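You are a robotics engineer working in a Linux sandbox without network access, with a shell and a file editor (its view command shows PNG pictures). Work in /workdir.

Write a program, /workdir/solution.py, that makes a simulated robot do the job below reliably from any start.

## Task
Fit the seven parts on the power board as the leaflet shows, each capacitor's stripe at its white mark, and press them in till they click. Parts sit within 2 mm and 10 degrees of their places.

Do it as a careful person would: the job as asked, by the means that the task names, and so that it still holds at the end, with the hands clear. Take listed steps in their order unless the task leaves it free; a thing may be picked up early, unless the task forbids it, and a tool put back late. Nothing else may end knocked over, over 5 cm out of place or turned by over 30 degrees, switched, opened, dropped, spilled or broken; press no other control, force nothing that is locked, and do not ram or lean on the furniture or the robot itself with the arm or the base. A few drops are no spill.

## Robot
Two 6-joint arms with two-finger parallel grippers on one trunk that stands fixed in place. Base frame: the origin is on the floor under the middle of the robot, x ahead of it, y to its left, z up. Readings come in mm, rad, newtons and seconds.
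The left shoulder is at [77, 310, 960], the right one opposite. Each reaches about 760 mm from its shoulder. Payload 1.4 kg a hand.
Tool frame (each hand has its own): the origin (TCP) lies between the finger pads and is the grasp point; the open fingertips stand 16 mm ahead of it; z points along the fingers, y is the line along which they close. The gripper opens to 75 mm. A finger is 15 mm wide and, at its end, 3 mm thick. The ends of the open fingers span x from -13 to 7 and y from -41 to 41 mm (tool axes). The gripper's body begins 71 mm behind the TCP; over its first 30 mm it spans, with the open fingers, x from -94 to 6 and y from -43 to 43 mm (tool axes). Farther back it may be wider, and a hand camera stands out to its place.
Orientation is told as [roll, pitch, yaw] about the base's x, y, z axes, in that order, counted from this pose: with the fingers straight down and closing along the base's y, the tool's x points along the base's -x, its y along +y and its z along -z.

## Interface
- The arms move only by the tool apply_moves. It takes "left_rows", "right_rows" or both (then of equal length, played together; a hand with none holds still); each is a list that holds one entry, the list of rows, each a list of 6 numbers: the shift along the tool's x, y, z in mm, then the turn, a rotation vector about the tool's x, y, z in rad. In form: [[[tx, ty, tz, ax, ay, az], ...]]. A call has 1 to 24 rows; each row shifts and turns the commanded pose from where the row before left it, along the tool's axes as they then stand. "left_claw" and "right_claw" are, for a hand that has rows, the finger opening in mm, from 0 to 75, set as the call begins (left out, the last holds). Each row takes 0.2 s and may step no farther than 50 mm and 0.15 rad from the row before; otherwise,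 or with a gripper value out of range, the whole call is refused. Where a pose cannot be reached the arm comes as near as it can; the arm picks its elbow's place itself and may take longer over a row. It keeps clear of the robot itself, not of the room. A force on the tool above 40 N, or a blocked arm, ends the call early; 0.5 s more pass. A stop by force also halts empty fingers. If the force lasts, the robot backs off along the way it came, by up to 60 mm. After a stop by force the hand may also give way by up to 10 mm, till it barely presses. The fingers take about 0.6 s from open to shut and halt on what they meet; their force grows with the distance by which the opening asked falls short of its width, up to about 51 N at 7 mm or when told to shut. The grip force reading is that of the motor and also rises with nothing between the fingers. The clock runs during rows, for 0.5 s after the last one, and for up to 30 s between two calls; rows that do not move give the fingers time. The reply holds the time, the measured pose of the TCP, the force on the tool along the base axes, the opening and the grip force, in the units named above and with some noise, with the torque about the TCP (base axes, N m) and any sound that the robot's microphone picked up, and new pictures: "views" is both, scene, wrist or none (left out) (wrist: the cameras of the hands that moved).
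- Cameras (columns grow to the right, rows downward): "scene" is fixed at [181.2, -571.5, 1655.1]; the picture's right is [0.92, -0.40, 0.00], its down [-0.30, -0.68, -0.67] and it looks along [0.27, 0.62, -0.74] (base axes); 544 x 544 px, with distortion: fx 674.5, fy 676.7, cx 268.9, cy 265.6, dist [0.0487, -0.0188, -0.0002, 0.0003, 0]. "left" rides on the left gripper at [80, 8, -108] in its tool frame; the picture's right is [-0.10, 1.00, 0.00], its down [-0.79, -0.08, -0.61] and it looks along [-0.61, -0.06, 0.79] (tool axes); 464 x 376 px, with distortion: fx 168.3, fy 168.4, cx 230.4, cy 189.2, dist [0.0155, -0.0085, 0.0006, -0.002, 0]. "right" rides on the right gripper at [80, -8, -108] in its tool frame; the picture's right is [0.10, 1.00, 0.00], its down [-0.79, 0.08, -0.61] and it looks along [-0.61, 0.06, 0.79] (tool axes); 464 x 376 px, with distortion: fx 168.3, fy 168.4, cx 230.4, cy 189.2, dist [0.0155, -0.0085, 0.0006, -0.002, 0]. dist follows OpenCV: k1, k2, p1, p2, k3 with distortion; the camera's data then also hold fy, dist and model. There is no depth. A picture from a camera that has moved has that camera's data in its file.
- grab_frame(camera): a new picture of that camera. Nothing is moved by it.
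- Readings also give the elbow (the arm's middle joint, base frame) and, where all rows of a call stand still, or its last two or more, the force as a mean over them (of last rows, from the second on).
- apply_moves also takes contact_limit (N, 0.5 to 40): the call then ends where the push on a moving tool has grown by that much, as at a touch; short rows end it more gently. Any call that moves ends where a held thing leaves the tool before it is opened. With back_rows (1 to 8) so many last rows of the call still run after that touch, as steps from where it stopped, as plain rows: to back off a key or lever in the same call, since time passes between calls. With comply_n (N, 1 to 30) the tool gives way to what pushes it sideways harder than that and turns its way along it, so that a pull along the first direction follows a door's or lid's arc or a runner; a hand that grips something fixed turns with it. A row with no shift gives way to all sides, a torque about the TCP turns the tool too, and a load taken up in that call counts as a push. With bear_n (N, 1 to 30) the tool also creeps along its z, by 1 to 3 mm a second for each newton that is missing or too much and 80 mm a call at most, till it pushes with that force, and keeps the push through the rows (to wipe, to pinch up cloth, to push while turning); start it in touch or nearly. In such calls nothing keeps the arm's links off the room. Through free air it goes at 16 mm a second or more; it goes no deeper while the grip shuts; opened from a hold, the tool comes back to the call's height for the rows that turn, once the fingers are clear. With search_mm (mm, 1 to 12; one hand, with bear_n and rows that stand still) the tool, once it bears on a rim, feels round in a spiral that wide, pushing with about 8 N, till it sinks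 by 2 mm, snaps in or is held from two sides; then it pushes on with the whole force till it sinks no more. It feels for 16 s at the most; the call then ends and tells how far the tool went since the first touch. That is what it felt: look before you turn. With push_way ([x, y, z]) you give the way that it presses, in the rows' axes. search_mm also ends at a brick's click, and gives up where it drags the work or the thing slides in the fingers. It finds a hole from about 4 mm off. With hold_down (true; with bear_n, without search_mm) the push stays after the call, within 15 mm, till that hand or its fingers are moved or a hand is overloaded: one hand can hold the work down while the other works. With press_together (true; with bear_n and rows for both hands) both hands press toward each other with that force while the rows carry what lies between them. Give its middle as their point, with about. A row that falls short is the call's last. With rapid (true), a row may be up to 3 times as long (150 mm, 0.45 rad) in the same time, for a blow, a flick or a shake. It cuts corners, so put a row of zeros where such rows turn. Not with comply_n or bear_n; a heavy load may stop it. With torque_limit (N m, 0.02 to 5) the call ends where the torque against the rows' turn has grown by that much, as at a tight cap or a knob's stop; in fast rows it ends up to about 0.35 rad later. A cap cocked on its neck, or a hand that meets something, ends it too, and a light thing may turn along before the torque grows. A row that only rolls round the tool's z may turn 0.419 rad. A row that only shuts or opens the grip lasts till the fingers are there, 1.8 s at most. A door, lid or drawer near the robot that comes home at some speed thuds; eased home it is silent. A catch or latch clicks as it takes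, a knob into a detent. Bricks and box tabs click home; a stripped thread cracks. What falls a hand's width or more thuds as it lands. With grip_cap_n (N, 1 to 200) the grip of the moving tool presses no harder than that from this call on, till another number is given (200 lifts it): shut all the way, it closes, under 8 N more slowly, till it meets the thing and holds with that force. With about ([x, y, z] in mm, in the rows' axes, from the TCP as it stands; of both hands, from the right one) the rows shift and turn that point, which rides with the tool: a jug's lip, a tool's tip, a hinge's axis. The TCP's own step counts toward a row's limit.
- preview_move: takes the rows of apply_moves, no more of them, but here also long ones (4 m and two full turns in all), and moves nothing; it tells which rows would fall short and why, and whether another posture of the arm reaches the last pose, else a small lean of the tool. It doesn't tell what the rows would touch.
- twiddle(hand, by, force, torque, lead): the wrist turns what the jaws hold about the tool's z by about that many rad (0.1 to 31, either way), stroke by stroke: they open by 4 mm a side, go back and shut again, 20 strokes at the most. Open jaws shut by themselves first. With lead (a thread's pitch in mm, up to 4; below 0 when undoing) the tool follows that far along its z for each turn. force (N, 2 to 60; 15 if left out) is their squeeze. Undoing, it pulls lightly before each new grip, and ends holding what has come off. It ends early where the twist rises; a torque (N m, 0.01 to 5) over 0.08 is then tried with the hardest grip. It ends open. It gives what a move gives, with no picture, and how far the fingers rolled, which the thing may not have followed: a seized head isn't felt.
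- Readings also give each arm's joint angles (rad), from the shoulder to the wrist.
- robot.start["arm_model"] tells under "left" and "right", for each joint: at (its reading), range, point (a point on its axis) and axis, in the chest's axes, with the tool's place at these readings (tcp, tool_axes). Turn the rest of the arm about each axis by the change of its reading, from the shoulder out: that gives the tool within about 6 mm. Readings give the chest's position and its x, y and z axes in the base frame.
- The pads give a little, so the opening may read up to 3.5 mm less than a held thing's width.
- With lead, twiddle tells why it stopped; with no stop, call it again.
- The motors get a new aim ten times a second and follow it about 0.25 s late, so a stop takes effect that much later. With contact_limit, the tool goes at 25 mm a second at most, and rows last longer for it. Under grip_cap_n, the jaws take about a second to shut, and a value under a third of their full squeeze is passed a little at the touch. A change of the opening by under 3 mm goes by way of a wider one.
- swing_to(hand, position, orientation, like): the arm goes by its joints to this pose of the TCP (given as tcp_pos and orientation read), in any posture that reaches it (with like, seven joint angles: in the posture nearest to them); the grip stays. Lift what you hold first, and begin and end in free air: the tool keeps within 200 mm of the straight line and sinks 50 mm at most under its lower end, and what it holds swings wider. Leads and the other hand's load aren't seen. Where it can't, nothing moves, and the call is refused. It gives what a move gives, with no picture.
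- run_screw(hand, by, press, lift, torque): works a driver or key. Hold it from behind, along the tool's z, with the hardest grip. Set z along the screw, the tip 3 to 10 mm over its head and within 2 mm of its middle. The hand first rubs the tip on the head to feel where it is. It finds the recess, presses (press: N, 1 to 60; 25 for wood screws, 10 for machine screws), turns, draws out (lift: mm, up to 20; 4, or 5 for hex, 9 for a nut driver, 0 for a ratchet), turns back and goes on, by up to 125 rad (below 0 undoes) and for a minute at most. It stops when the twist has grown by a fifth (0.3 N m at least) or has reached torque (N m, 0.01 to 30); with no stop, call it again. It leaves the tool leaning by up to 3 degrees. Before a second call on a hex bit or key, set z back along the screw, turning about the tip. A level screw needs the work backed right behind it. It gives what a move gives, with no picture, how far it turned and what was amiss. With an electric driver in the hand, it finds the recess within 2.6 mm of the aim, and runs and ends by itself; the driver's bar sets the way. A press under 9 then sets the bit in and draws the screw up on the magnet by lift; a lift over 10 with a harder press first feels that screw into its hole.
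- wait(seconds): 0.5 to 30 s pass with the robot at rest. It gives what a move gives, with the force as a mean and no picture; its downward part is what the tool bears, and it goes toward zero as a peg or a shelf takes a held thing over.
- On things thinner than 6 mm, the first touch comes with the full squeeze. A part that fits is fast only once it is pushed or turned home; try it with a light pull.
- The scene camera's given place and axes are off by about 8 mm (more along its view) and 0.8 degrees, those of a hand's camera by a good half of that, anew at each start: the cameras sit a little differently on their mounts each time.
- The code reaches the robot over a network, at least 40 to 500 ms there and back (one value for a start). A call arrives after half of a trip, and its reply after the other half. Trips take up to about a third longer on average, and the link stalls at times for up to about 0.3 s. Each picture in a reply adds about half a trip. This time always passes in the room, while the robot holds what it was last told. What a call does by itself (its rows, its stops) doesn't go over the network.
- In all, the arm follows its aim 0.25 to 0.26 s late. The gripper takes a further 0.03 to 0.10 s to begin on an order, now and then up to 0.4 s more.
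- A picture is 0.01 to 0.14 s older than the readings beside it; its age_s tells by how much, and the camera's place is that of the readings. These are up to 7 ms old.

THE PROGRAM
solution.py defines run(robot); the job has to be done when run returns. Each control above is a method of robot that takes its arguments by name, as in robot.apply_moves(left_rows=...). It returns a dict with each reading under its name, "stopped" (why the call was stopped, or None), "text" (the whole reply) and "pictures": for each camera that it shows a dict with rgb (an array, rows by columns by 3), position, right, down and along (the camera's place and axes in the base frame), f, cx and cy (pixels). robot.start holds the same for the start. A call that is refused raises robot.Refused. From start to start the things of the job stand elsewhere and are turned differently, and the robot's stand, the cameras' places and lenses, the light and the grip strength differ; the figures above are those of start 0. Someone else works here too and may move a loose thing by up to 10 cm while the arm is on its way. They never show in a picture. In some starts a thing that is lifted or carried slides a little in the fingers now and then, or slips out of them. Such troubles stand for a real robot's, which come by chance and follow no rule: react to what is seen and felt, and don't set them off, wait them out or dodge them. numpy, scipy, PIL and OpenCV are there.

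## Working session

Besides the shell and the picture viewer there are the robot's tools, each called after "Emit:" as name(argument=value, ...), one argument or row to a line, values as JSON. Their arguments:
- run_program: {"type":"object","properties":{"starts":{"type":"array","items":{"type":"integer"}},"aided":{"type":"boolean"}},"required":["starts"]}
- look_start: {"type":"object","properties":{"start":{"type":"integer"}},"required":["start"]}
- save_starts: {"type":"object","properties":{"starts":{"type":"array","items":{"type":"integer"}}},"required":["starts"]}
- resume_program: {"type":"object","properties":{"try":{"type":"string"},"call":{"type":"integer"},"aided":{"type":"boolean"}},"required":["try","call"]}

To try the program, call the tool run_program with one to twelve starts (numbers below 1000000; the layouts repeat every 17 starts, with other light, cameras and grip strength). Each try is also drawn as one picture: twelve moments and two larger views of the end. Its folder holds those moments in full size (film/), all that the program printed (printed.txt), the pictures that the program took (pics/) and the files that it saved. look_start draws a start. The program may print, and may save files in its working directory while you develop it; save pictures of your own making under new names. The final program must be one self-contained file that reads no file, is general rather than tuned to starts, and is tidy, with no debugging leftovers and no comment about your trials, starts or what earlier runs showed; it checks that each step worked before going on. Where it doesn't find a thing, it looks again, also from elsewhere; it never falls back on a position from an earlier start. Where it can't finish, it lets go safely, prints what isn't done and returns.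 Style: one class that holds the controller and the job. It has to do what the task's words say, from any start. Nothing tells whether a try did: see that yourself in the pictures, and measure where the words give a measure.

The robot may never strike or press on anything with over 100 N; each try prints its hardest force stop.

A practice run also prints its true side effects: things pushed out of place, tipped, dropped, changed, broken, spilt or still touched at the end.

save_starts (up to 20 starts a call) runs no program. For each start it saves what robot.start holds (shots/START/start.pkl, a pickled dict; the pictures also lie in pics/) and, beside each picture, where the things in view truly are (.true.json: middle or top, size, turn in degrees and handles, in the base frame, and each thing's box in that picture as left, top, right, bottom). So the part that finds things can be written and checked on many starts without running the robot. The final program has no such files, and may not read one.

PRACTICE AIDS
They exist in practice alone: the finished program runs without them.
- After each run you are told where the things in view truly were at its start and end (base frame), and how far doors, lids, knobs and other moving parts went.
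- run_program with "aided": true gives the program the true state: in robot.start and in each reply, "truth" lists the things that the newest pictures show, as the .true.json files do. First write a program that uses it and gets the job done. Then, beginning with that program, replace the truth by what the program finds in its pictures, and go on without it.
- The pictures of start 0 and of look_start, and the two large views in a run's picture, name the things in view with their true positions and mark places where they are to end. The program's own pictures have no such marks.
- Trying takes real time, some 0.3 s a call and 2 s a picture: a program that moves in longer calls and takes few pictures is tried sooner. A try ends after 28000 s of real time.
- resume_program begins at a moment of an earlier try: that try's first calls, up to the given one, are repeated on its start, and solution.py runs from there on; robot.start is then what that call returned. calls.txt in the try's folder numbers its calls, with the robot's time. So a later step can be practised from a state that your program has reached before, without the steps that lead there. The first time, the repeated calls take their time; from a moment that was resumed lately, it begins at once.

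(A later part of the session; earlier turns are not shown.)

```bash
cd /workdir && cat src/50_rig.py src/60_plan.py
```

```text
class Mishap(Exception):
    """A step that didn't work."""


class Moved(Mishap):
    """A part isn't where it was seen."""


class BoardFitter:
    """The arms' controller and the job."""

    def __init__(self, robot):
        self.robot = robot
        self.reply = robot.start
        self.lens = {name: make_lens(picture) for name, picture in robot.start["pictures"].items()}
        self.command = {hand: self.read_pose(hand) for hand in SIDE}
        self.mount = {hand: inv(self.command[hand]) @ camera_pose(robot.start["pictures"][hand]) for hand in SIDE}
        self.joints = {hand: self.read_joints(hand) for hand in SIDE}
        self.slack = {hand: np.zeros(6) for hand in SIDE}
        self.unknowns = {hand: USUAL.copy() for hand in SIDE}
        self.claw = {hand: 75.0 for hand in SIDE}
        self.board = None
        self.sightings = []
        self.heard = []
        self.prepare_job()

    # ------------------------------------------------------------ readings

    def read_pose(self, hand):
        rotation = Rotation.from_euler("xyz", self.reply[hand + "_orientation"]).as_matrix()
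        return pose(rotation @ DOWN, self.reply[hand + "_tcp_pos"])

    def read_joints(self, hand):
        q, side = np.delete(self.reply[hand + "_joint angles"], 2), SIDE[hand]
        q = np.array([-side * q[0], q[1], q[2], q[3], side * (q[4] - math.pi / 2), side * q[5]])
        finer = inverse(hand, self.read_pose(hand), -0.05)
        return finer if finer is not None and abs(finer - q).max() < 0.01 else q

    def force(self, hand):
        return np.array(self.reply[hand + "_ft_force"])

    def opening(self, hand):
        return self.reply[hand + "_grip_width"]

    def tool(self, hand):
        """Where the tool truly is."""
        return true_pose(hand, self.unknowns[hand], self.joints[hand], self.slack[hand])

    def joints_for(self, hand, target, margin=0.02):
        """The motor angles that truly bring the tool to target; None if it is out of reach."""
        q = inverse(hand, inv(base_error(hand, self.unknowns[hand])) @ target, -0.1)
        if q is None:
            return None
        q = q - joint_error(hand, self.unknowns[hand], q, self.slack[hand])
        return q if leeway(q) >= margin else None

    def rough_joints(self, hand, targets):
        return solve(hand, inv(base_error(hand, self.unknowns[hand])) @ targets) - self.unknowns[hand][:6]

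    def absorb(self, reply, ways=()):
        """Takes in a reply, and follows the play in the joints along the ways that they were told to go."""
        self.reply = reply
        self.heard += re.findall("snap|click|pop", " ".join(re.findall("heard.*", reply["text"].lower())))
        if "heard" in reply["text"]: self.log("~~", re.findall("heard.*", reply["text"]))  #DBG
        for hand in SIDE:
            motor, passed = self.joints[hand], []
            for q in dict(ways).get(hand, [])[:-1]:
                motor = np.clip(motor, q - DEAD_BAND, q + DEAD_BAND)
                passed.append(motor)
            for q in passed + [self.read_joints(hand)]:
                self.slack[hand] = np.clip(self.slack[hand] + (q - self.joints[hand]) / PLAY, -1, 1)
                self.joints[hand] = q

    # ------------------------------------------------------------ motion

    def drive(self, ways, rest=1, claws=(), views=None, **options):
        """Sends the hands through lists of commanded joint angles. Tells whether they went all the way."""
        self.claw.update(claws)
        length = max(len(way) for way in ways.values()) + rest
        frames = {}
        for hand, way in ways.items():
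            frames[hand] = [self.command[hand]]
            for q in way:
                frames[hand] += line(frames[hand][-1], forward(hand, q), 49.0, 0.149)
            length = max(length, len(frames[hand]) - 1 + rest)
        for way in frames.values():
            way += [way[-1]] * (length + 1 - len(way))
        for first in range(0, length, 24):
            order, told = dict(options), {}
            for hand, way in frames.items():
                part = way[first:first + 25]
                order[hand + "_rows"] = [[twist_of(inv(a) @ b).tolist() for a, b in zip(part, part[1:])]]
                order[hand + "_claw"] = float(self.claw[hand])
                told[hand] = [q for q in (inverse(hand, frame) for frame in part[1:]) if q is not None]
            if views and first + 24 >= length:
                order["views"] = views
            reply = self.robot.apply_moves(**order)
            self.absorb(reply, () if reply["stopped"] else told)
            for hand, way in frames.items():
                part = way[first:first + 25]
                self.command[hand] = self.stopped_at(hand, part) if reply["stopped"] else part[-1]
            short = "out of reach" in reply["text"]
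            if short or reply["stopped"]: self.log("!! drive", extra(self))  #DBG
            if short:
                for hand in frames:
                    self.let_rest(hand)
            self.check_loads()
            if short or reply["stopped"]:
                return False
        return True

    def check_loads(self):
        for hand, held in self.held.items():
            if held and self.opening(hand) < held.width - 6:
                self.held[hand], held.part.last_seen = None, self.tool(hand)[:3, 3]
                raise Mishap(f"the {held.part.kind.name} slipped out of the {hand} hand")

    def let_rest(self, hand):
        """Makes the measured pose the commanded one, so that the arm stops pressing."""
        self.command[hand] = self.read_pose(hand)
        try:
            self.absorb(self.robot.swing_to(hand=hand, position=self.reply[hand + "_tcp_pos"],
                                            orientation=self.reply[hand + "_orientation"],
                                            like=self.reply[hand + "_joint angles"]))
        except self.robot.Refused as refusal:
            print(f"The {hand} arm can't be eased: {refusal}")

    def stopped_at(self, hand, frames):
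        """The commanded pose after a stop: on the way of the rows, as far along as the tool got."""
        if "is now the measured one" in self.reply["text"]:
            return self.read_pose(hand)
        way = frames[:1] + [step for a, b in zip(frames, frames[1:]) for step in line(a, b, 0.5, 0.005)]
        reached = inv(self.read_pose(hand))
        return min(way, key=lambda frame: norm(twist_of(reached @ frame) * (1, 1, 1, 50, 50, 50)))

    def against_friction(self, hand, way, lead=0.0):
        """Commands for a way of motor angles: each joint is led by as much as its friction holds it back."""
        commands, last = [], self.joints[hand]
        for q in way:
            commands.append(np.clip(q + DEAD_BAND * np.clip((q - last) / 0.002, -1, 1) + lead, LOWEST, HIGHEST))
            last = q
        return commands

    def joints_along(self, hand, frames):
        way = [self.joints_for(hand, frame, 0.0) for frame in frames]
        if any(q is None for q in way):
            raise Mishap(f"the {hand} hand can't reach its aim")
        return way

    def joints_near(self, hand, frame):
        """Motor angles for a tool pose, or for one a little nearer to the shoulder if it is too far."""
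        inward = unit((ROOT[hand] - frame[:3, 3]) * (1, 1, 0))
        for back in range(0, 60, 2):
            q = self.joints_for(hand, pose(None, back * inward) @ frame, -0.1)
            if q is not None and q[2] > 0.45:
                return np.clip(q, LOWEST + 0.02, HIGHEST - 0.02)
        raise Mishap(f"the {hand} hand can't reach its aim")

    def straight(self, hand, target, step=9.0, **options):
        """Takes the tool straight to target, or as near to it as the arm reaches."""
        way = [self.joints_near(hand, frame) for frame in line(self.tool(hand), target, step, 0.1)]
        if not self.drive({hand: self.against_friction(hand, way)}, **options):
            raise Mishap(f"the {hand} hand was stopped")

    def lift(self, hand, **options):
        self.straight(hand, shift(z=HOVER) @ self.tool(hand), **options)

    def withdraw(self, hand, **options):
        self.straight(hand, self.tool(hand) @ shift(z=-STAND_OFF), **options)

    def approach(self, hand, target, back, lead=0.0, tries=3):
        """Brings the tool to target from the place that lies by back from it. Gives the lead that this takes.

        The joints stick and slip alike each time, so a miss is made up for by backing off and coming again."""
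        for _ in range(tries):
            start, end = (self.joints_near(hand, frame) for frame in (pose(None, back) @ target, target))
            way = joint_line(hand, self.joints[hand], start, 12.0, 0.1) + list(np.linspace(start, end, 4)[1:])
            if not self.drive({hand: self.against_friction(hand, way, lead)}):
                raise Mishap(f"the {hand} hand was stopped")
            miss = end - self.joints[hand]
            self.log("  approach", hand, deg6(twist_of(inv(target) @ self.tool(hand))), np.rint(miss * 1e3), self.force(hand))  #DBG
            lead = lead + np.clip(miss, -0.01, 0.01)
            if norm(self.tool(hand)[:3, 3] - target[:3, 3]) < 1.2:
                break
        return lead

    def pushing(self, hand, q, point, force):
        """The command with which the arm, standing at q, presses with this force at a point."""
        return q + jacobian(hand, q, point)[:3].T @ force / STIFFNESS

    def set_claw(self, hand, width, rest=3, **options):
        self.drive({hand: []}, rest, {hand: width}, **options)

    # ------------------------------------------------------------ pictures and calibration

    def view(self, hand, picture):
        rgb = picture["rgb"]
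        self.white[hand] = white_of(rgb, self.white[hand])
        return Record(hand=hand, rgb=rgb, lens=self.lens[hand], q=self.joints[hand], slack=self.slack[hand],
                      opening=self.opening(hand), on_board=None, white=self.white[hand],
                      other=inv(self.tool(hand)) @ self.tool(OTHER[hand]), other_opening=self.opening(OTHER[hand]))

    def look(self, hand):
        picture = self.reply.get("pictures", {}).pop(hand, None)
        if picture is None:
            picture = self.robot.grab_frame(camera=hand)["pictures"][hand]
        return self.view(hand, picture)

    def eye(self, hand):
        """The camera's true pose on the tool."""
        return self.mount[hand] @ twist(self.unknowns[hand][24:])

    def camera(self, view):
        """The camera's pose as the calibrated arm tells it."""
        return true_pose(view.hand, self.unknowns[view.hand], view.q, view.slack) @ self.eye(view.hand)

    def sight_board(self, view, search=0, hidden=None):
        """Matches the board's print in a view and keeps the result for calibration."""
        red = view.rgb[:, :, 0].astype(np.float32) / 255
        dark = cv2.morphologyEx((view.rgb[:, :, 1] < 75).astype(np.uint8), cv2.MORPH_OPEN, np.ones((5, 5)))
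        dark = cv2.dilate(dark, np.ones((7, 7))) > 0
        camera = inv(self.board) @ self.camera(view)
        if search:
            spans = np.arange(-(search // 15), search // 15 + 1)
            camera = search_print(view.lens, camera, red, search, spans * 3 * DEG, np.clip(spans[::2], -1, 1) * 10)
        found = align_print(view.lens, camera, red, dark if hidden is None else dark | hidden,
                            (4, 2, 1.2, 0.7) if search else (2.5, 1.2, 0.7))
        self.log("sight", view.hand, found and (found[2], twist_of(inv(self.camera(view)) @ self.board @ found[0])))  #DBG
        if found is None or found[2] < 0.6:
            return False
        view.on_board = found[0]
        self.sightings.append(Record(hand=view.hand, q=view.q, slack=view.slack, on_board=found[0], spread=found[1]))
        self.calibrate()
        return True

    def calibrate(self):
        """Fits both arms' unknowns and the board's place to all sightings of the board and the fingers."""
        for _ in range(2):
            normal, pull = np.diag(np.r_[1e-4, 1e-4, 1.0, 1 / SPREAD ** 2, 1 / SPREAD ** 2]), np.zeros(63)
            slot = {"left": np.s_[3:33], "right": np.s_[33:]}
            for hand in SIDE:
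                pull[slot[hand]] = (USUAL - self.unknowns[hand]) / SPREAD ** 2
            for seen in self.sightings:
                hand, camera = seen.hand, self.camera(seen)
                local = np.kron(np.eye(2), camera[:3, :3].T)

                def about(centre):
                    return local @ np.block([[np.eye(3), skew(centre - camera[:3, 3])], [np.zeros((3, 3)), np.eye(3)]])

                by_joint = local @ jacobian(hand, seen.q, camera[:3, 3])
                slopes = np.zeros((6, 63))
                slopes[:, :3] = -about(self.board[:3, 3])[:, (0, 1, 5)]
                slopes[:, slot[hand]] = np.c_[by_joint, by_joint * gravity_torque(hand, seen.q),
                                              by_joint * seen.slack, about(ROOT[hand]), np.eye(6)]
                noise = by_joint * (7e-4, 4e-4, 6e-4, 1e-3, 1e-3, 1e-3)
                weight = inv(seen.spread + noise @ noise.T + np.diag([0.02] * 3 + [1e-7] * 3))
                miss = twist_of(inv(camera) @ self.board @ seen.on_board)
                if len(self.sightings) > 8:
                    weight /= max(1.0, miss @ weight @ miss / 30)
                normal += slopes.T @ weight @ slopes
                pull += slopes.T @ weight @ miss
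            step = np.linalg.solve(normal, pull)
            self.board = pose(rot_z(step[2]) @ self.board[:3, :3], self.board[:3, 3] + (step[0], step[1], 0))
            for hand in SIDE:
                self.unknowns[hand] = self.unknowns[hand] + step[slot[hand]]

    # ------------------------------------------------------------ keeping clear

    def stance(self, hand, q=None, opening=None, load=None):
        """The room that an arm takes up, with the part that it holds (load: the part and its pose in the hand)."""
        q = self.joints[hand] if q is None else q
        opening = round(self.claw_width(hand) if opening is None else opening)
        tool = true_pose(hand, self.unknowns[hand], q, self.slack[hand])
        load = self.held[hand] if load is None else load
        balls, radii = arm_balls(hand, q)
        return Record(hand=hand, tool=tool, back=inv(tool), opening=opening, balls=balls, radii=radii,
                      points=carry(tool, hand_points(hand, opening)),
                      load=carry(tool @ load.grip, load.part.kind.points) if load else np.zeros((0, 3)))

    def claw_width(self, hand):
        return self.opening(hand) if self.held[hand] else self.claw[hand]

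    def fixed_gap(self, points):
        """Distance of points from the table and the fixtures."""
        return np.min([points[..., 2] - TABLE_Z] + [box_distance(points @ box.back[:3, :3].T + box.back[:3, 3], box.half)
                                                    for box in self.fixtures.values()], 0)

    def parts_near(self, places, skip=None):
        return [part for part in self.parts if part.pose is not None and part is not skip
                and norm(part.pose[:3, 3] - places, axis=-1).min() < 200]

    def hand_gaps(self, hand, tools, opening, skip=None, body_margin=0.0):
        """Distance of a hand, in each of a stack of poses, from all that lies and stands about."""
        body = carry(tools, body_points(hand, opening))
        gaps = [self.fixed_gap(carry(tools, finger_points(opening))), self.fixed_gap(body) - body_margin,
                body[..., 0] - TRUNK_X]
        for part in self.parts_near(tools[:, :3, 3], skip):
            local = carry(inv(tools) @ part.pose, part.kind.points)
            gaps += [finger_distance(local, opening), body_distance(local, hand, opening) - body_margin]
        return np.hstack(gaps).min(1)

    def room_gap(self, stance):
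        """Distance of an arm and its load from all that lies and stands about."""
        gaps = [self.hand_gaps(stance.hand, stance.tool[None], stance.opening), self.fixed_gap(stance.balls) - stance.radii]
        if len(stance.load):
            gaps += [self.fixed_gap(stance.load)] + [part_distance(part.kind, carry(inv(part.pose), stance.load))
                                                     for part in self.parts_near(stance.tool[:3, 3])]
        return np.hstack(gaps).min()

    @staticmethod
    def arms_gap(a, b, hands=True):
        """Distance between the two arms; that between their hands may be left out."""
        gap = (norm(a.balls[:, None] - b.balls, axis=2) - a.radii[:, None] - b.radii).min()
        for one, two in ((a, b), (b, a)):
            points = np.vstack([one.points, one.load]) if hands else one.points[:0]
            radii = np.r_[np.zeros(len(points)), one.radii]
            local = carry(two.back, np.vstack([points, one.balls]))
            near = norm(local - (-20, 0, -80), axis=1) < 260
            if near.any():
                gap = min(gap, (hand_distance(local[near], two.hand, two.opening) - radii[near]).min())
        return gap

    def gap(self, hand, q, other=None):
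        stance = self.stance(hand, q)
        return min(self.room_gap(stance), self.arms_gap(stance, other or self.stance(OTHER[hand])))

    def route(self, hand, goal):
        """A way of motor angles to goal that keeps clear of everything; None if none is found."""
        other, start = self.stance(OTHER[hand]), self.joints[hand]
        ends = [(forward(hand, q)[:3, 3], min(self.gap(hand, q, other), 25.0) - 3) for q in (start, goal)]

        def clear(a, b):
            for q in joint_line(hand, a, b, 20.0, 0.12):
                place = forward(hand, q)[:3, 3]
                if self.gap(hand, q, other) < min([22.0] + [gap + 0.15 * norm(place - end) for end, gap in ends]):
                    return False
            return True

        def eased(q, height, back):
            frame = forward(hand, q)
            return inverse(hand, shift(z=height) @ frame @ shift(z=-back))

        def ways():
            yield []
            for height, back in ((40, 20), (0, 70), (100, 30)):
                first, last = eased(start, height, back), eased(goal, height, back)
                for via in ([first], [last], [first, last], [first, self.rest_joints[hand], last]):
                    yield [q for q in via if q is not None]
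            chance = np.random.default_rng(0)
            for _ in range(60):
                middle = start + (goal - start) * chance.uniform(0.2, 0.8) + chance.normal(0, 0.35, 6) - (0, 0.2, 0, 0, 0, 0)
                yield [np.clip(middle, LOWEST + 0.05, HIGHEST - 0.05)]

        for via in ways():
            stops = [start] + via + [goal]
            if all(clear(a, b) for a, b in zip(stops, stops[1:])):
                return [q for a, b in zip(stops, stops[1:]) for q in joint_line(hand, a, b, 36.0, 0.12)]
        return None

    def follow(self, hand, goal, way, rest, **options):
        if way is None or not self.drive({hand: self.against_friction(hand, way)}, rest, **options):
            self.shunned[hand].append(goal)
            raise Mishap(f"the {hand} arm has no clear way")

    def travel(self, hand, goal, rest=2, **options):
        """Takes an arm to the motor angles goal by a clear way; the other arm makes way if its hand is empty."""
        idle = not self.held[OTHER[hand]]
        crowded = idle and self.arms_gap(self.stance(hand, goal), self.stance(OTHER[hand])) < 70
        way = None if crowded else self.route(hand, goal)
        if way is None and idle:
            self.park(OTHER[hand])
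            way = self.route(hand, goal)
        self.follow(hand, goal, way, rest, **options)

    def park(self, hand):
        goal = self.rest_joints[hand]
        if abs(self.joints[hand] - goal).max() > 0.1:
            self.follow(hand, goal, self.route(hand, goal), 0)

    # ------------------------------------------------------------ choosing where to look from

    def sight_gap(self, start, end, stances, reach):
        """How near hands come to the line of sight, from the camera to within reach of its end."""
        length = norm(end - start)
        points = start + unit(end - start) * np.arange(30, max(length - reach, 31), 4)[:, None]
        return min(hand_distance(carry(s.back, points), s.hand, s.opening).min() for s in stances)

    def joints_to_see(self, hand, aim, margin=0.06):
        """Motor angles that bring the camera to the place of aim, with the tool along its axes."""
        return self.joints_for(hand, aim @ pose(None, -self.eye(hand)[:3, 3]), margin)

    def viewpoint(self, hand, target, cost, distances, elevations, reach=10.0, margin=15.0):
        """Motor angles for a free view of target. cost rates the camera's place; None if there is no view."""
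        other, options = self.stance(OTHER[hand]), []
        turns = np.array(list(itertools.product((22, 34, 12), (0, -25, 25), (0, -45, 45, -90, 90))))
        penalties = abs(turns - (22, 0, 0)) @ (1 / 100, 1 / 150, 1 / 400)
        ahead = inv(aimed_camera(np.zeros(3), 0, 0, 0, 37.6, 0, 0))
        turns = np.array([ahead @ aimed_camera(np.zeros(3), 0, 0, 0, *angles) for angles in turns])
        for way in itertools.product(distances, elevations, range(-150, 151, 15)):
            aim = aimed_camera(target, *way, 37.6, 0, 0)
            rating = cost(aim[:3, 3])
            if rating is not None and self.sight_gap(aim[:3, 3], target, [other], reach) > 2:
                tools = aim @ turns @ pose(None, -self.eye(hand)[:3, 3])
                q = self.rough_joints(hand, tools)
                totals = rating + penalties + 0.08 * abs(q - self.joints[hand]).max(1)
                usable = (leeway(q) > 0.07) & (tools[:, 2, 3] > TABLE_Z + TIP_Z + margin)
                options += zip(totals[usable], tools[usable])
        options.sort(key=lambda option: option[0])
        opening, shut_off = round(self.claw_width(hand)), []
        for first in range(0, len(options), 100):
            tools = np.array([tool for _, tool in options[first:first + 100]])
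            fingers = carry(other.back @ tools, finger_points(opening)[::3])
            tools = tools[hand_distance(fingers, other.hand, other.opening).min(1) > margin]
            for tool in tools[self.hand_gaps(hand, tools, opening) > margin] if len(tools) else ():
                q = self.joints_for(hand, tool)
                stance = None if q is None else self.stance(hand, q)
                if (stance and self.arms_gap(stance, other) > margin and self.room_gap(stance) > margin
                        and self.sight_gap((tool @ self.eye(hand))[:3, 3], target, [stance], 0) > 6
                        and len(shut_off) < 4 and all(abs(q - old).max() > 0.3 for old in shut_off)):
                    if self.route(hand, q):
                        return q
                    shut_off.append(q)
        return None
```

```bash
cd /workdir && cat src/65_survey.py
```

```text
    # ------------------------------------------------------------ the survey of the table

    def own_hand(self, view, rays, grow=2.5, turned=np.eye(4)):
        """Depth at which rays of a view meet its own hand."""
        eye = self.eye(view.hand) @ turned
        palm = slab("black", (-100, FLAT_X + grow), (-70, 70), (-100, PALM_Z + grow))
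        return np.minimum(finger_depth(rays, eye, view.opening, grow), cast([palm], rays, eye)[0])

    def shows_fixtures(self, camera, rays, names):
        """Tells for a camera's rays whether they meet one of these fixtures."""
        hit = np.zeros(rays.shape[:2], bool)
        for box in (self.fixtures[name] for name in names if name in self.fixtures):
            solid = slab("black", *np.c_[-box.half - 1.5, box.half + 1.5])
            hit |= cast([solid], rays, box.back @ camera)[1] >= 0
        return hit

    def shows_block_sides(self, camera, rays):
        """Tells for a camera's rays whether they meet a block's side or come close to that."""
        hit = np.zeros(rays.shape[:2], bool)
        for box in (self.fixtures[name] for name in BLOCKS if name in self.fixtures):
            outer, top = (slab("pink", *np.c_[-box.half, box.half] + grow)
                          for grow in ((-2, 2), ((2, -2), (2, -2), (15.9, 0))))
            hit |= (cast([outer], rays, box.back @ camera)[1] >= 0) & (cast([top], rays, box.back @ camera)[1] < 0)
        return hit

    def table_maps(self, views, share, heights, hidden_by=()):
        """For each height and view, a map that tells the share of a colour there; nan where it isn't seen."""
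        maps = []
        for view in views:
            rays = view.lens.rays[::2, ::2]
            hidden = (self.own_hand(view, rays) < np.inf) | self.shows_fixtures(self.camera(view), rays, hidden_by)
            hidden = cv2.resize(hidden.astype(np.uint8), view.lens.size, interpolation=cv2.INTER_NEAREST)
            rgb = blur(balanced(view), 0.6)
            shares = share(rgb) if share else cv2.morphologyEx(
                np.float32(bare_share(rgb, self.shows_block_sides(self.camera(view), view.lens.rays))), cv2.MORPH_CLOSE, np.ones((3, 3)))
            image = np.dstack([shares, 1 - hidden]).astype(np.float32)
            seen = [from_above(view.lens, self.camera(view), image, MAP_X, MAP_Y, height) for height in heights]
            maps.append([np.where(level[..., 1] > 0.99, level[..., 0], np.nan).astype(np.float16) for level in seen])
        return np.array(maps).swapaxes(0, 1)

    def camera_at(self, hand, place, yaw, pitch, roll=0.0):
        """Motor angles that bring the camera to a place, with the tool turned by these degrees."""
        rotation = tool_pose(place, yaw * DEG, pitch * DEG, roll * DEG)[:3, :3]
        return self.joints_for(hand, pose(rotation, place - rotation @ self.eye(hand)[:3, 3]))

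    def find_board(self):
        """Looks for the board with both hands, from several places if need be. Gives the views that show it."""
        for back, aside, yaw in ((280, 140, 15), (250, 200, 40), (250, 230, -10)):
            ways = {hand: joint_line(hand, self.joints[hand], self.camera_at(hand, (back, aside * side, 1040), -yaw * side, 18))
                    for hand, side in SIDE.items()}
            self.drive({hand: self.against_friction(hand, way) for hand, way in ways.items()}, 2, views="wrist")
            views = [self.look(hand) for hand in SIDE]
            for view in views:
                green = mean_seen(self.table_maps([view], board_share, [BOARD_Z])[0]) * (MAP_X < 660) * (abs(MAP_Y) < 260)[:, None]
                for _ in range(3 if not self.sightings else 1):
                    if not self.sightings:
                        spot = best_box(green.astype(np.float32), 130, 85, [0.0])[1][:3, 3]
                        self.board = pose(rot_z(-90 * DEG), (spot[0], spot[1], BOARD_Z))
                        green[norm(map_points() - spot, axis=2) < 70] = 0
                    if self.sight_board(view, 30 if not self.sightings else 60):
                        break
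            if self.sightings:
                return views
        raise Mishap("the board isn't to be seen")

    def find_leaflet(self, views):
        """Marks the room that the leaflet takes up: it leans back from the edge where its paper meets the table."""
        paper, teal = (mean_seen(self.table_maps(views, share, [TABLE_Z], HOLDER)[0]) for share in (paper_share, teal_share))
        evidence = (paper - np.minimum(4 * teal, 1)) * (MAP_X > self.board[0, 3])
        score, edge = best_box(evidence, 420, 16, np.arange(-30, 31, 1.5) * DEG, (24, 0, 16))
        self.log("leaflet", score, edge[:3, 3], turn_of(edge)[2] / DEG)  #DBG
        if score > 0.4:
            self.fixtures["leaflet"] = fixture(edge @ shift(-10) @ pose(rot_y(23 * DEG)) @ shift(80, 0, 150), (80, 214, 155))

    def calibrate_arms(self, views):
        """Shows the board to each hand in postures that differ as much as they can."""
        for hand in SIDE:
            self.park(OTHER[hand])
            aims = [aimed_camera(self.board[:3, 3], *way) for way in itertools.product(
                (150, 210), (30, 45, 60), range(-100, 101, 20), (22, 32), [0], (-35, 0, 35))]
            options = [(q, aim) for aim in aims for q in [self.joints_to_see(hand, aim, 0.12)] if q is not None]
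            tried = [self.joints[hand]]
            while options and len(tried) < 14:
                known = sum(seen.hand == hand for seen in self.sightings)
                if known >= 9:
                    break
                if known < 2:
                    options.sort(key=lambda option: -norm(option[0] - tried[-1]))
                else:
                    options.sort(key=lambda option: norm((option[0] - tried) * (2, 1, 1, 1, 1, 1), axis=1).min()
                                 - 0.35 * abs(option[0] - tried[-1]).max())
                q = self.joints_to_see(hand, options.pop()[1])
                if q is not None and self.gap(hand, q) > (25 if known < 4 else 12) and self.route(hand, q):
                    tried.append(q)
                    self.travel(hand, q, views="wrist")
                    views.append(self.look(hand))
                    self.sight_board(views[-1], 30 if known < 4 else 15)
                    self.mark_holder()
            if sum(seen.hand == hand for seen in self.sightings) < 4:
                raise Mishap(f"the {hand} hand's camera doesn't make out the board")

    def mark_holder(self):
        self.fixtures["holder"] = fixture(self.board @ shift(z=-15), (84, 59, 15))
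        self.fixtures["tabs"] = fixture(self.board @ shift(z=-27), (108, 13, 3))

    def find_block(self, hand, views):
        """Marks the parts block on a hand's side of the board."""
        pink, teal = (mean_seen(self.table_maps(views, share, [BLOCK_Z], HOLDER)[0]) for share in (pink_share, teal_share))
        evidence = np.minimum(2 * pink, 1) - np.minimum(3 * teal, 1)
        evidence[(MAP_Y - self.board[1, 3]) * SIDE[hand] < -10] = 0
        yaw = turn_of(best_box(evidence, 200, 56, np.arange(-180, 0, 8) * DEG)[1])[2]
        score, frame = best_box(evidence, 200, 56, yaw + np.arange(-5, 6) * DEG, (6, 6, 6))
        self.log("block", hand, score, frame[:3, 3], turn_of(frame)[2] / DEG)  #DBG
        self.fixtures.pop(hand + " block", None)
        if score > 0.5:
            self.fixtures[hand + " block"] = fixture(frame @ shift(z=8), (28, 100, 8))

    def find_spots(self, views):
        """Places where something lies that isn't known yet, the likeliest first."""
        ground = map_points()
        away = {name: box_distance(carry(box.back, ground)[..., :2], box.half[:2]) for name, box in self.fixtures.items()}
        off_block = np.min([away[name] for name in BLOCKS if name in away] + [np.full(ground.shape[:2], 300.0)], 0)
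        weights = np.array([norm(ground - self.camera(view)[:3, 3], axis=2) ** -4 for view in views], np.float32)
        levels = []
        for maps in self.table_maps(views, None, [TABLE_Z + 6, BLOCK_Z + 5], BACKDROPS):
            seen = np.isfinite(maps) * weights
            taken = 1 - np.nansum(maps * seen, 0) / (seen.sum(0) + 1e-30)
            levels.append(np.where(seen.sum(0) > 1.15 * seen.max(0), taken, np.nan))
        taken = np.fmax(np.where(off_block > 0, levels[0], np.nan), levels[1])
        open_table = np.pad((taken < 0.3).astype(np.uint8), 30)
        open_table = cv2.morphologyEx(open_table, cv2.MORPH_CLOSE, np.ones((41, 41)))[30:-30, 30:-30]
        self.open_table |= open_table > 0
        taken = ramp(np.nan_to_num(taken), 0.5, 0.9) * cv2.erode(open_table, np.ones((7, 7)), borderValue=0)
        for part in self.parts:
            if part.pose is not None:
                middle = carry(part.pose, part.kind.middle)
                taken[part_distance(part.kind, carry(inv(part.pose), map_points(middle[2]))) < 6] = 0
        taken = blur(taken.astype(np.float32), 2.2) * np.interp(off_block, (70, 200), (1, 0.6))
        self.taken = taken  #DBG
        spots = []
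        for _ in range(12):
            cell = np.unravel_index(taken.argmax(), taken.shape)
            if taken[cell] < 0.25:
                break
            spots.append(Record(place=np.r_[ground[cell][:2], BLOCK_Z + 8 if off_block[cell] < 5 else TABLE_Z + 12],
                                strength=taken[cell], tried_with=0))
            taken = taken * (norm(ground - ground[cell], axis=2) > 22)
        return spots

    def survey(self):
        views = [self.view(hand, self.robot.start["pictures"][hand]) for hand in SIDE]
        first = self.find_board()
        self.mark_holder()
        self.find_leaflet([view for view in first if view.on_board is not None])
        views += first
        with self.keeping_high():
            self.calibrate_arms(views)
        self.find_leaflet(views)

    @contextlib.contextmanager
    def keeping_high(self):
        """Keeps the hands above any part that isn't found yet."""
        self.fixtures[UNSEEN] = fixture(shift(450, 0, TABLE_Z), (300, 450, 42))
        try:
            yield
        finally:
            del self.fixtures[UNSEEN]

    def table_shot(self, view, centre, radius, step, skip=None):
        """A shot of a place on the table, with the bare table and blocks as its ground."""
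        shot = make_shot(view, self.camera(view), centre, radius, step)
        shot.usable &= self.own_hand(view, shot.rays, turned=shot.turned) == np.inf
        shot.usable &= ~self.shows_fixtures(shot.camera, shot.rays, BACKDROPS)
        for part in self.parts_near(centre, skip):
            shot.cover = np.minimum(shot.cover, cast(grown(part.kind, 1.5), shot.rays, inv(part.pose) @ shot.camera)[0])
        bare = bare_share(blur(shot.rgb, 0.6), self.shows_block_sides(shot.camera, shot.rays)) > 0.5
        bare = cv2.distanceTransform(bare.astype(np.uint8), cv2.DIST_L2, 3) > 1.9 / shot.step
        bare = cv2.dilate(bare.astype(np.uint8), np.ones((3, 3))) > 0
        shot.ground = ground_of(shot, bare & shot.usable & (shot.cover == np.inf))
        return shot

    def in_plain_sight(self, place, eye):
        """Tells whether the fixtures and the known parts leave a place to be seen from the point eye."""
        way = unit(eye - place)
        before = place + way * np.arange(12, 90, 4)[:, None]
        behind = place - way * np.linspace(0, (place[2] - TABLE_Z) / max(way[2], 0.2), 5)[:, None]
        gaps = [box_distance(carry(box.back, np.vstack([before, behind]) if name in BACKDROPS else before), box.half) - 3
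                for name, box in self.fixtures.items() if name != UNSEEN]
        gaps += [part_distance(part.kind, carry(inv(part.pose), before)) for part in self.parts_near(place)
                 if norm(carry(part.pose, part.kind.middle) - place) > 12]
        return np.hstack(gaps).min() > 0

    def views_of(self, place, views, count):
        """The views that show a place best, from different sides, each with its direction and distance."""
        options = []
        for view in views:
            camera = self.camera(view)
            if in_picture(view.lens, project(view.lens, camera, place), 15).all():
                local = (place - camera[:3, 3]) @ camera[:3, :3]
                if self.own_hand(view, np.float32(local[:2] / local[2]).reshape(1, 1, 2), 9)[0, 0] == np.inf:
                    distance = norm(local) * (1 if self.in_plain_sight(place, camera[:3, 3]) else 2.5)
                    options.append((view, unit(camera[:3, 3] - place), distance))
        chosen = []
        while options and len(chosen) < count:
            options.sort(key=lambda option: -option[2] * (1 + 1.5 * max([option[1] @ way for _, way, _ in chosen] + [0]) ** 4))
            chosen.append(options.pop())
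        return chosen

    def polish(self, fits, views, step, tilt, drop, skip=None):
        """Refines guesses at what lies in one place, all on the same shots."""
        middles = np.array([carry(fit.pose, fit.kind.middle) for fit in fits])
        centre = middles.mean(0)
        radius = max(norm(middle - centre) + fit.kind.radius for middle, fit in zip(middles, fits)) + 2
        shots = [self.table_shot(view, centre, radius, step, skip) for view in views]
        self.shots = shots  #DBG
        return [refine(fit.kind, fit.pose, shots, lying_prior(fit.kind, tilt, drop), (0.8, 0, 0, 0)) for fit in fits]

    def identify(self, place, views, kinds, reach=12.0):
        """Fits parts of these kinds to what lies near a place. Gives the fits, the best first."""
        views = [view for view, _, _ in self.views_of(place, views, 4)]
        shots = [self.table_shot(view, place, reach + 26, SCAN_STEP) for view in views]
        guesses = distinct([guess for kind in kinds if views for guess in lying_guesses(kind, shots, place, reach, 5)], 10)
        if not guesses:
            return []
        fits = distinct(self.polish([guess for guess in guesses if guess.cost < 0.4 * guesses[0].cost], views, 1.3, 0.15, 3), 3)
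        best = fits[0]
        twins = [Record(kind=best.kind, pose=best.pose @ twin) for twin in best.kind.twins]
        fits = distinct(fits + self.polish(twins, views, 1.3, 0.15, 3), 5)
        return distinct(self.polish(fits, views, 0.65, 0.03, 1.2), 5)

    def name_spots(self, views, least_gains):
        """Finds out which of the missing parts the views show, the plainest cases first."""
        spots = self.find_spots(views)
        for least, spot in itertools.product(least_gains, spots):
            missing = self.missing()
            if not missing or any(part_distance(part.kind, carry(inv(part.pose), spot.place)) < 7
                                  for part in self.parts_near(spot.place)):
                continue
            if spot.tried_with != len(missing):
                spot.tried_with = len(missing)
                spot.fits = self.identify(spot.place, views, {part.kind.name: part.kind for part in missing}.values())
                self.log("spot", spot.place, spot.strength, [(fit.kind.name, int(fit.cost), round(fit.miss, 2), int(fit.area)) for fit in spot.fits])  #DBG
            if spot.fits and spot.fits[0].miss < 0.45 and spot.fits[0].cost < -least * spot.fits[0].area:
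                part = next(part for part in missing if part.kind is spot.fits[0].kind)
                part.pose, part.views = weigh(part, spot.fits).pose, views
                part.fits, part.shots = spot.fits, self.shots  #DBG
                self.log("NAMED", part.kind.name, self.versus(part.kind, part.pose), [int(way.cost) for way in part.ways])  #DBG

    def missing(self):
        return [part for part in self.parts if part.pose is None and not self.holder(part)]

    def holder(self, part):
        return next((hand for hand, held in self.held.items() if held and held.part is part), None)

    def hand_for(self, place):
        return "left" if place[1] > self.board[1, 3] / 2 else "right"

    def look_at(self, hand, places, views, distances=(100, 120, 145, 170), spread=80 * DEG):
        """Takes pictures till each place is seen from within these distances and from sides that far apart."""
        for place in places:
            for _ in range(3):
                sides = [unit(way[:2]) for _, way, distance in self.views_of(place, views, 6) if distance < distances[-1] + 10]
                if any(a @ b < math.cos(spread) for a in sides for b in sides):
                    break

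                def cost(eye):
                    return (norm(eye - place) / 70 + max([unit((eye - place)[:2]) @ side for side in sides] + [-1])
                            + 2 * (not self.in_plain_sight(place, eye)))

                q = self.viewpoint(hand, place, cost, distances, (40, 52, 64))
                if q is None or any(view.hand == hand and abs(view.q - q).max() < 0.1 for view in views):
                    break
                self.travel(hand, q, views="wrist")
                views.append(self.look(hand))

    def look_at_spots(self, hand, views, count):
        spots = [spot.place for spot in self.find_spots(views) if self.hand_for(spot.place) == hand]
        self.look_at(hand, sorted(spots[:count], key=lambda place: place[0]), views)

    def look_over(self, hand, views):
        """Looks at a hand's side of the table: from above for the block, then closely at what lies there."""
        self.park(OTHER[hand])
        first = len(views)
        self.look_at(hand, [np.array([450, self.board[1, 3] + 210 * SIDE[hand], BLOCK_Z])], views, (240, 290), 50 * DEG)
        if len(views) > first:
            self.find_block(hand, views[first:])
            self.look_at_spots(hand, views, 6)
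            self.find_block(hand, views[first:])

    def look_around(self, hand, views):
        """Looks closely at all of a hand's side of the table."""
        self.park(OTHER[hand])
        places = [(330, 90), (330, 290), (450, 330), (580, 290), (580, 90), (450, 180)]
        self.look_at(hand, [np.array([x, self.board[1, 3] / 2 + y * SIDE[hand], BLOCK_Z]) for x, y in places],
                     views, (150, 200), 50 * DEG)
        self.look_at_spots(hand, views, 5)

    def find_parts(self, hands):
        """Looks ever more widely for the parts that are missing, first on these hands' sides."""
        views = []
        with self.keeping_high():
            for look, sides, gains in ((self.look_over, hands, (0.9, 0.5)), (self.look_around, hands, (0.9, 0.5, 0.1))):
                for hand in sides if self.missing() else ():
                    look(hand, views)
                if views and self.missing():
                    self.name_spots(views, gains)

    def find_again(self, part):
        """Looks for a part that isn't in its place: where it was seen last, then on that side, then on both."""
        place, part.last_seen = part.last_seen, None
        if place is None:
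            self.find_parts(list(SIDE))
        else:
            hand, views = self.hand_for(place), []
            self.park(OTHER[hand])
            with self.keeping_high():
                self.look_at(hand, [np.r_[place[:2], BLOCK_Z]], views)
                if views:
                    self.look_at_spots(hand, views, 1)
                    self.name_spots(views, (0.9, 0.5))
            if part.pose is None:
                self.find_parts([hand])
        if part.pose is None:
            raise Mishap(f"the {part.kind.name} isn't to be seen")

    def forget_side(self, hand):
        """Forgets the loose parts on a hand's side, where something has been moved, and finds them anew."""
        for part in self.parts:
            if part.pose is not None and not part.seated and self.hand_for(part.pose[:3, 3]) == hand:
                part.pose = None
        self.find_parts([hand])
```

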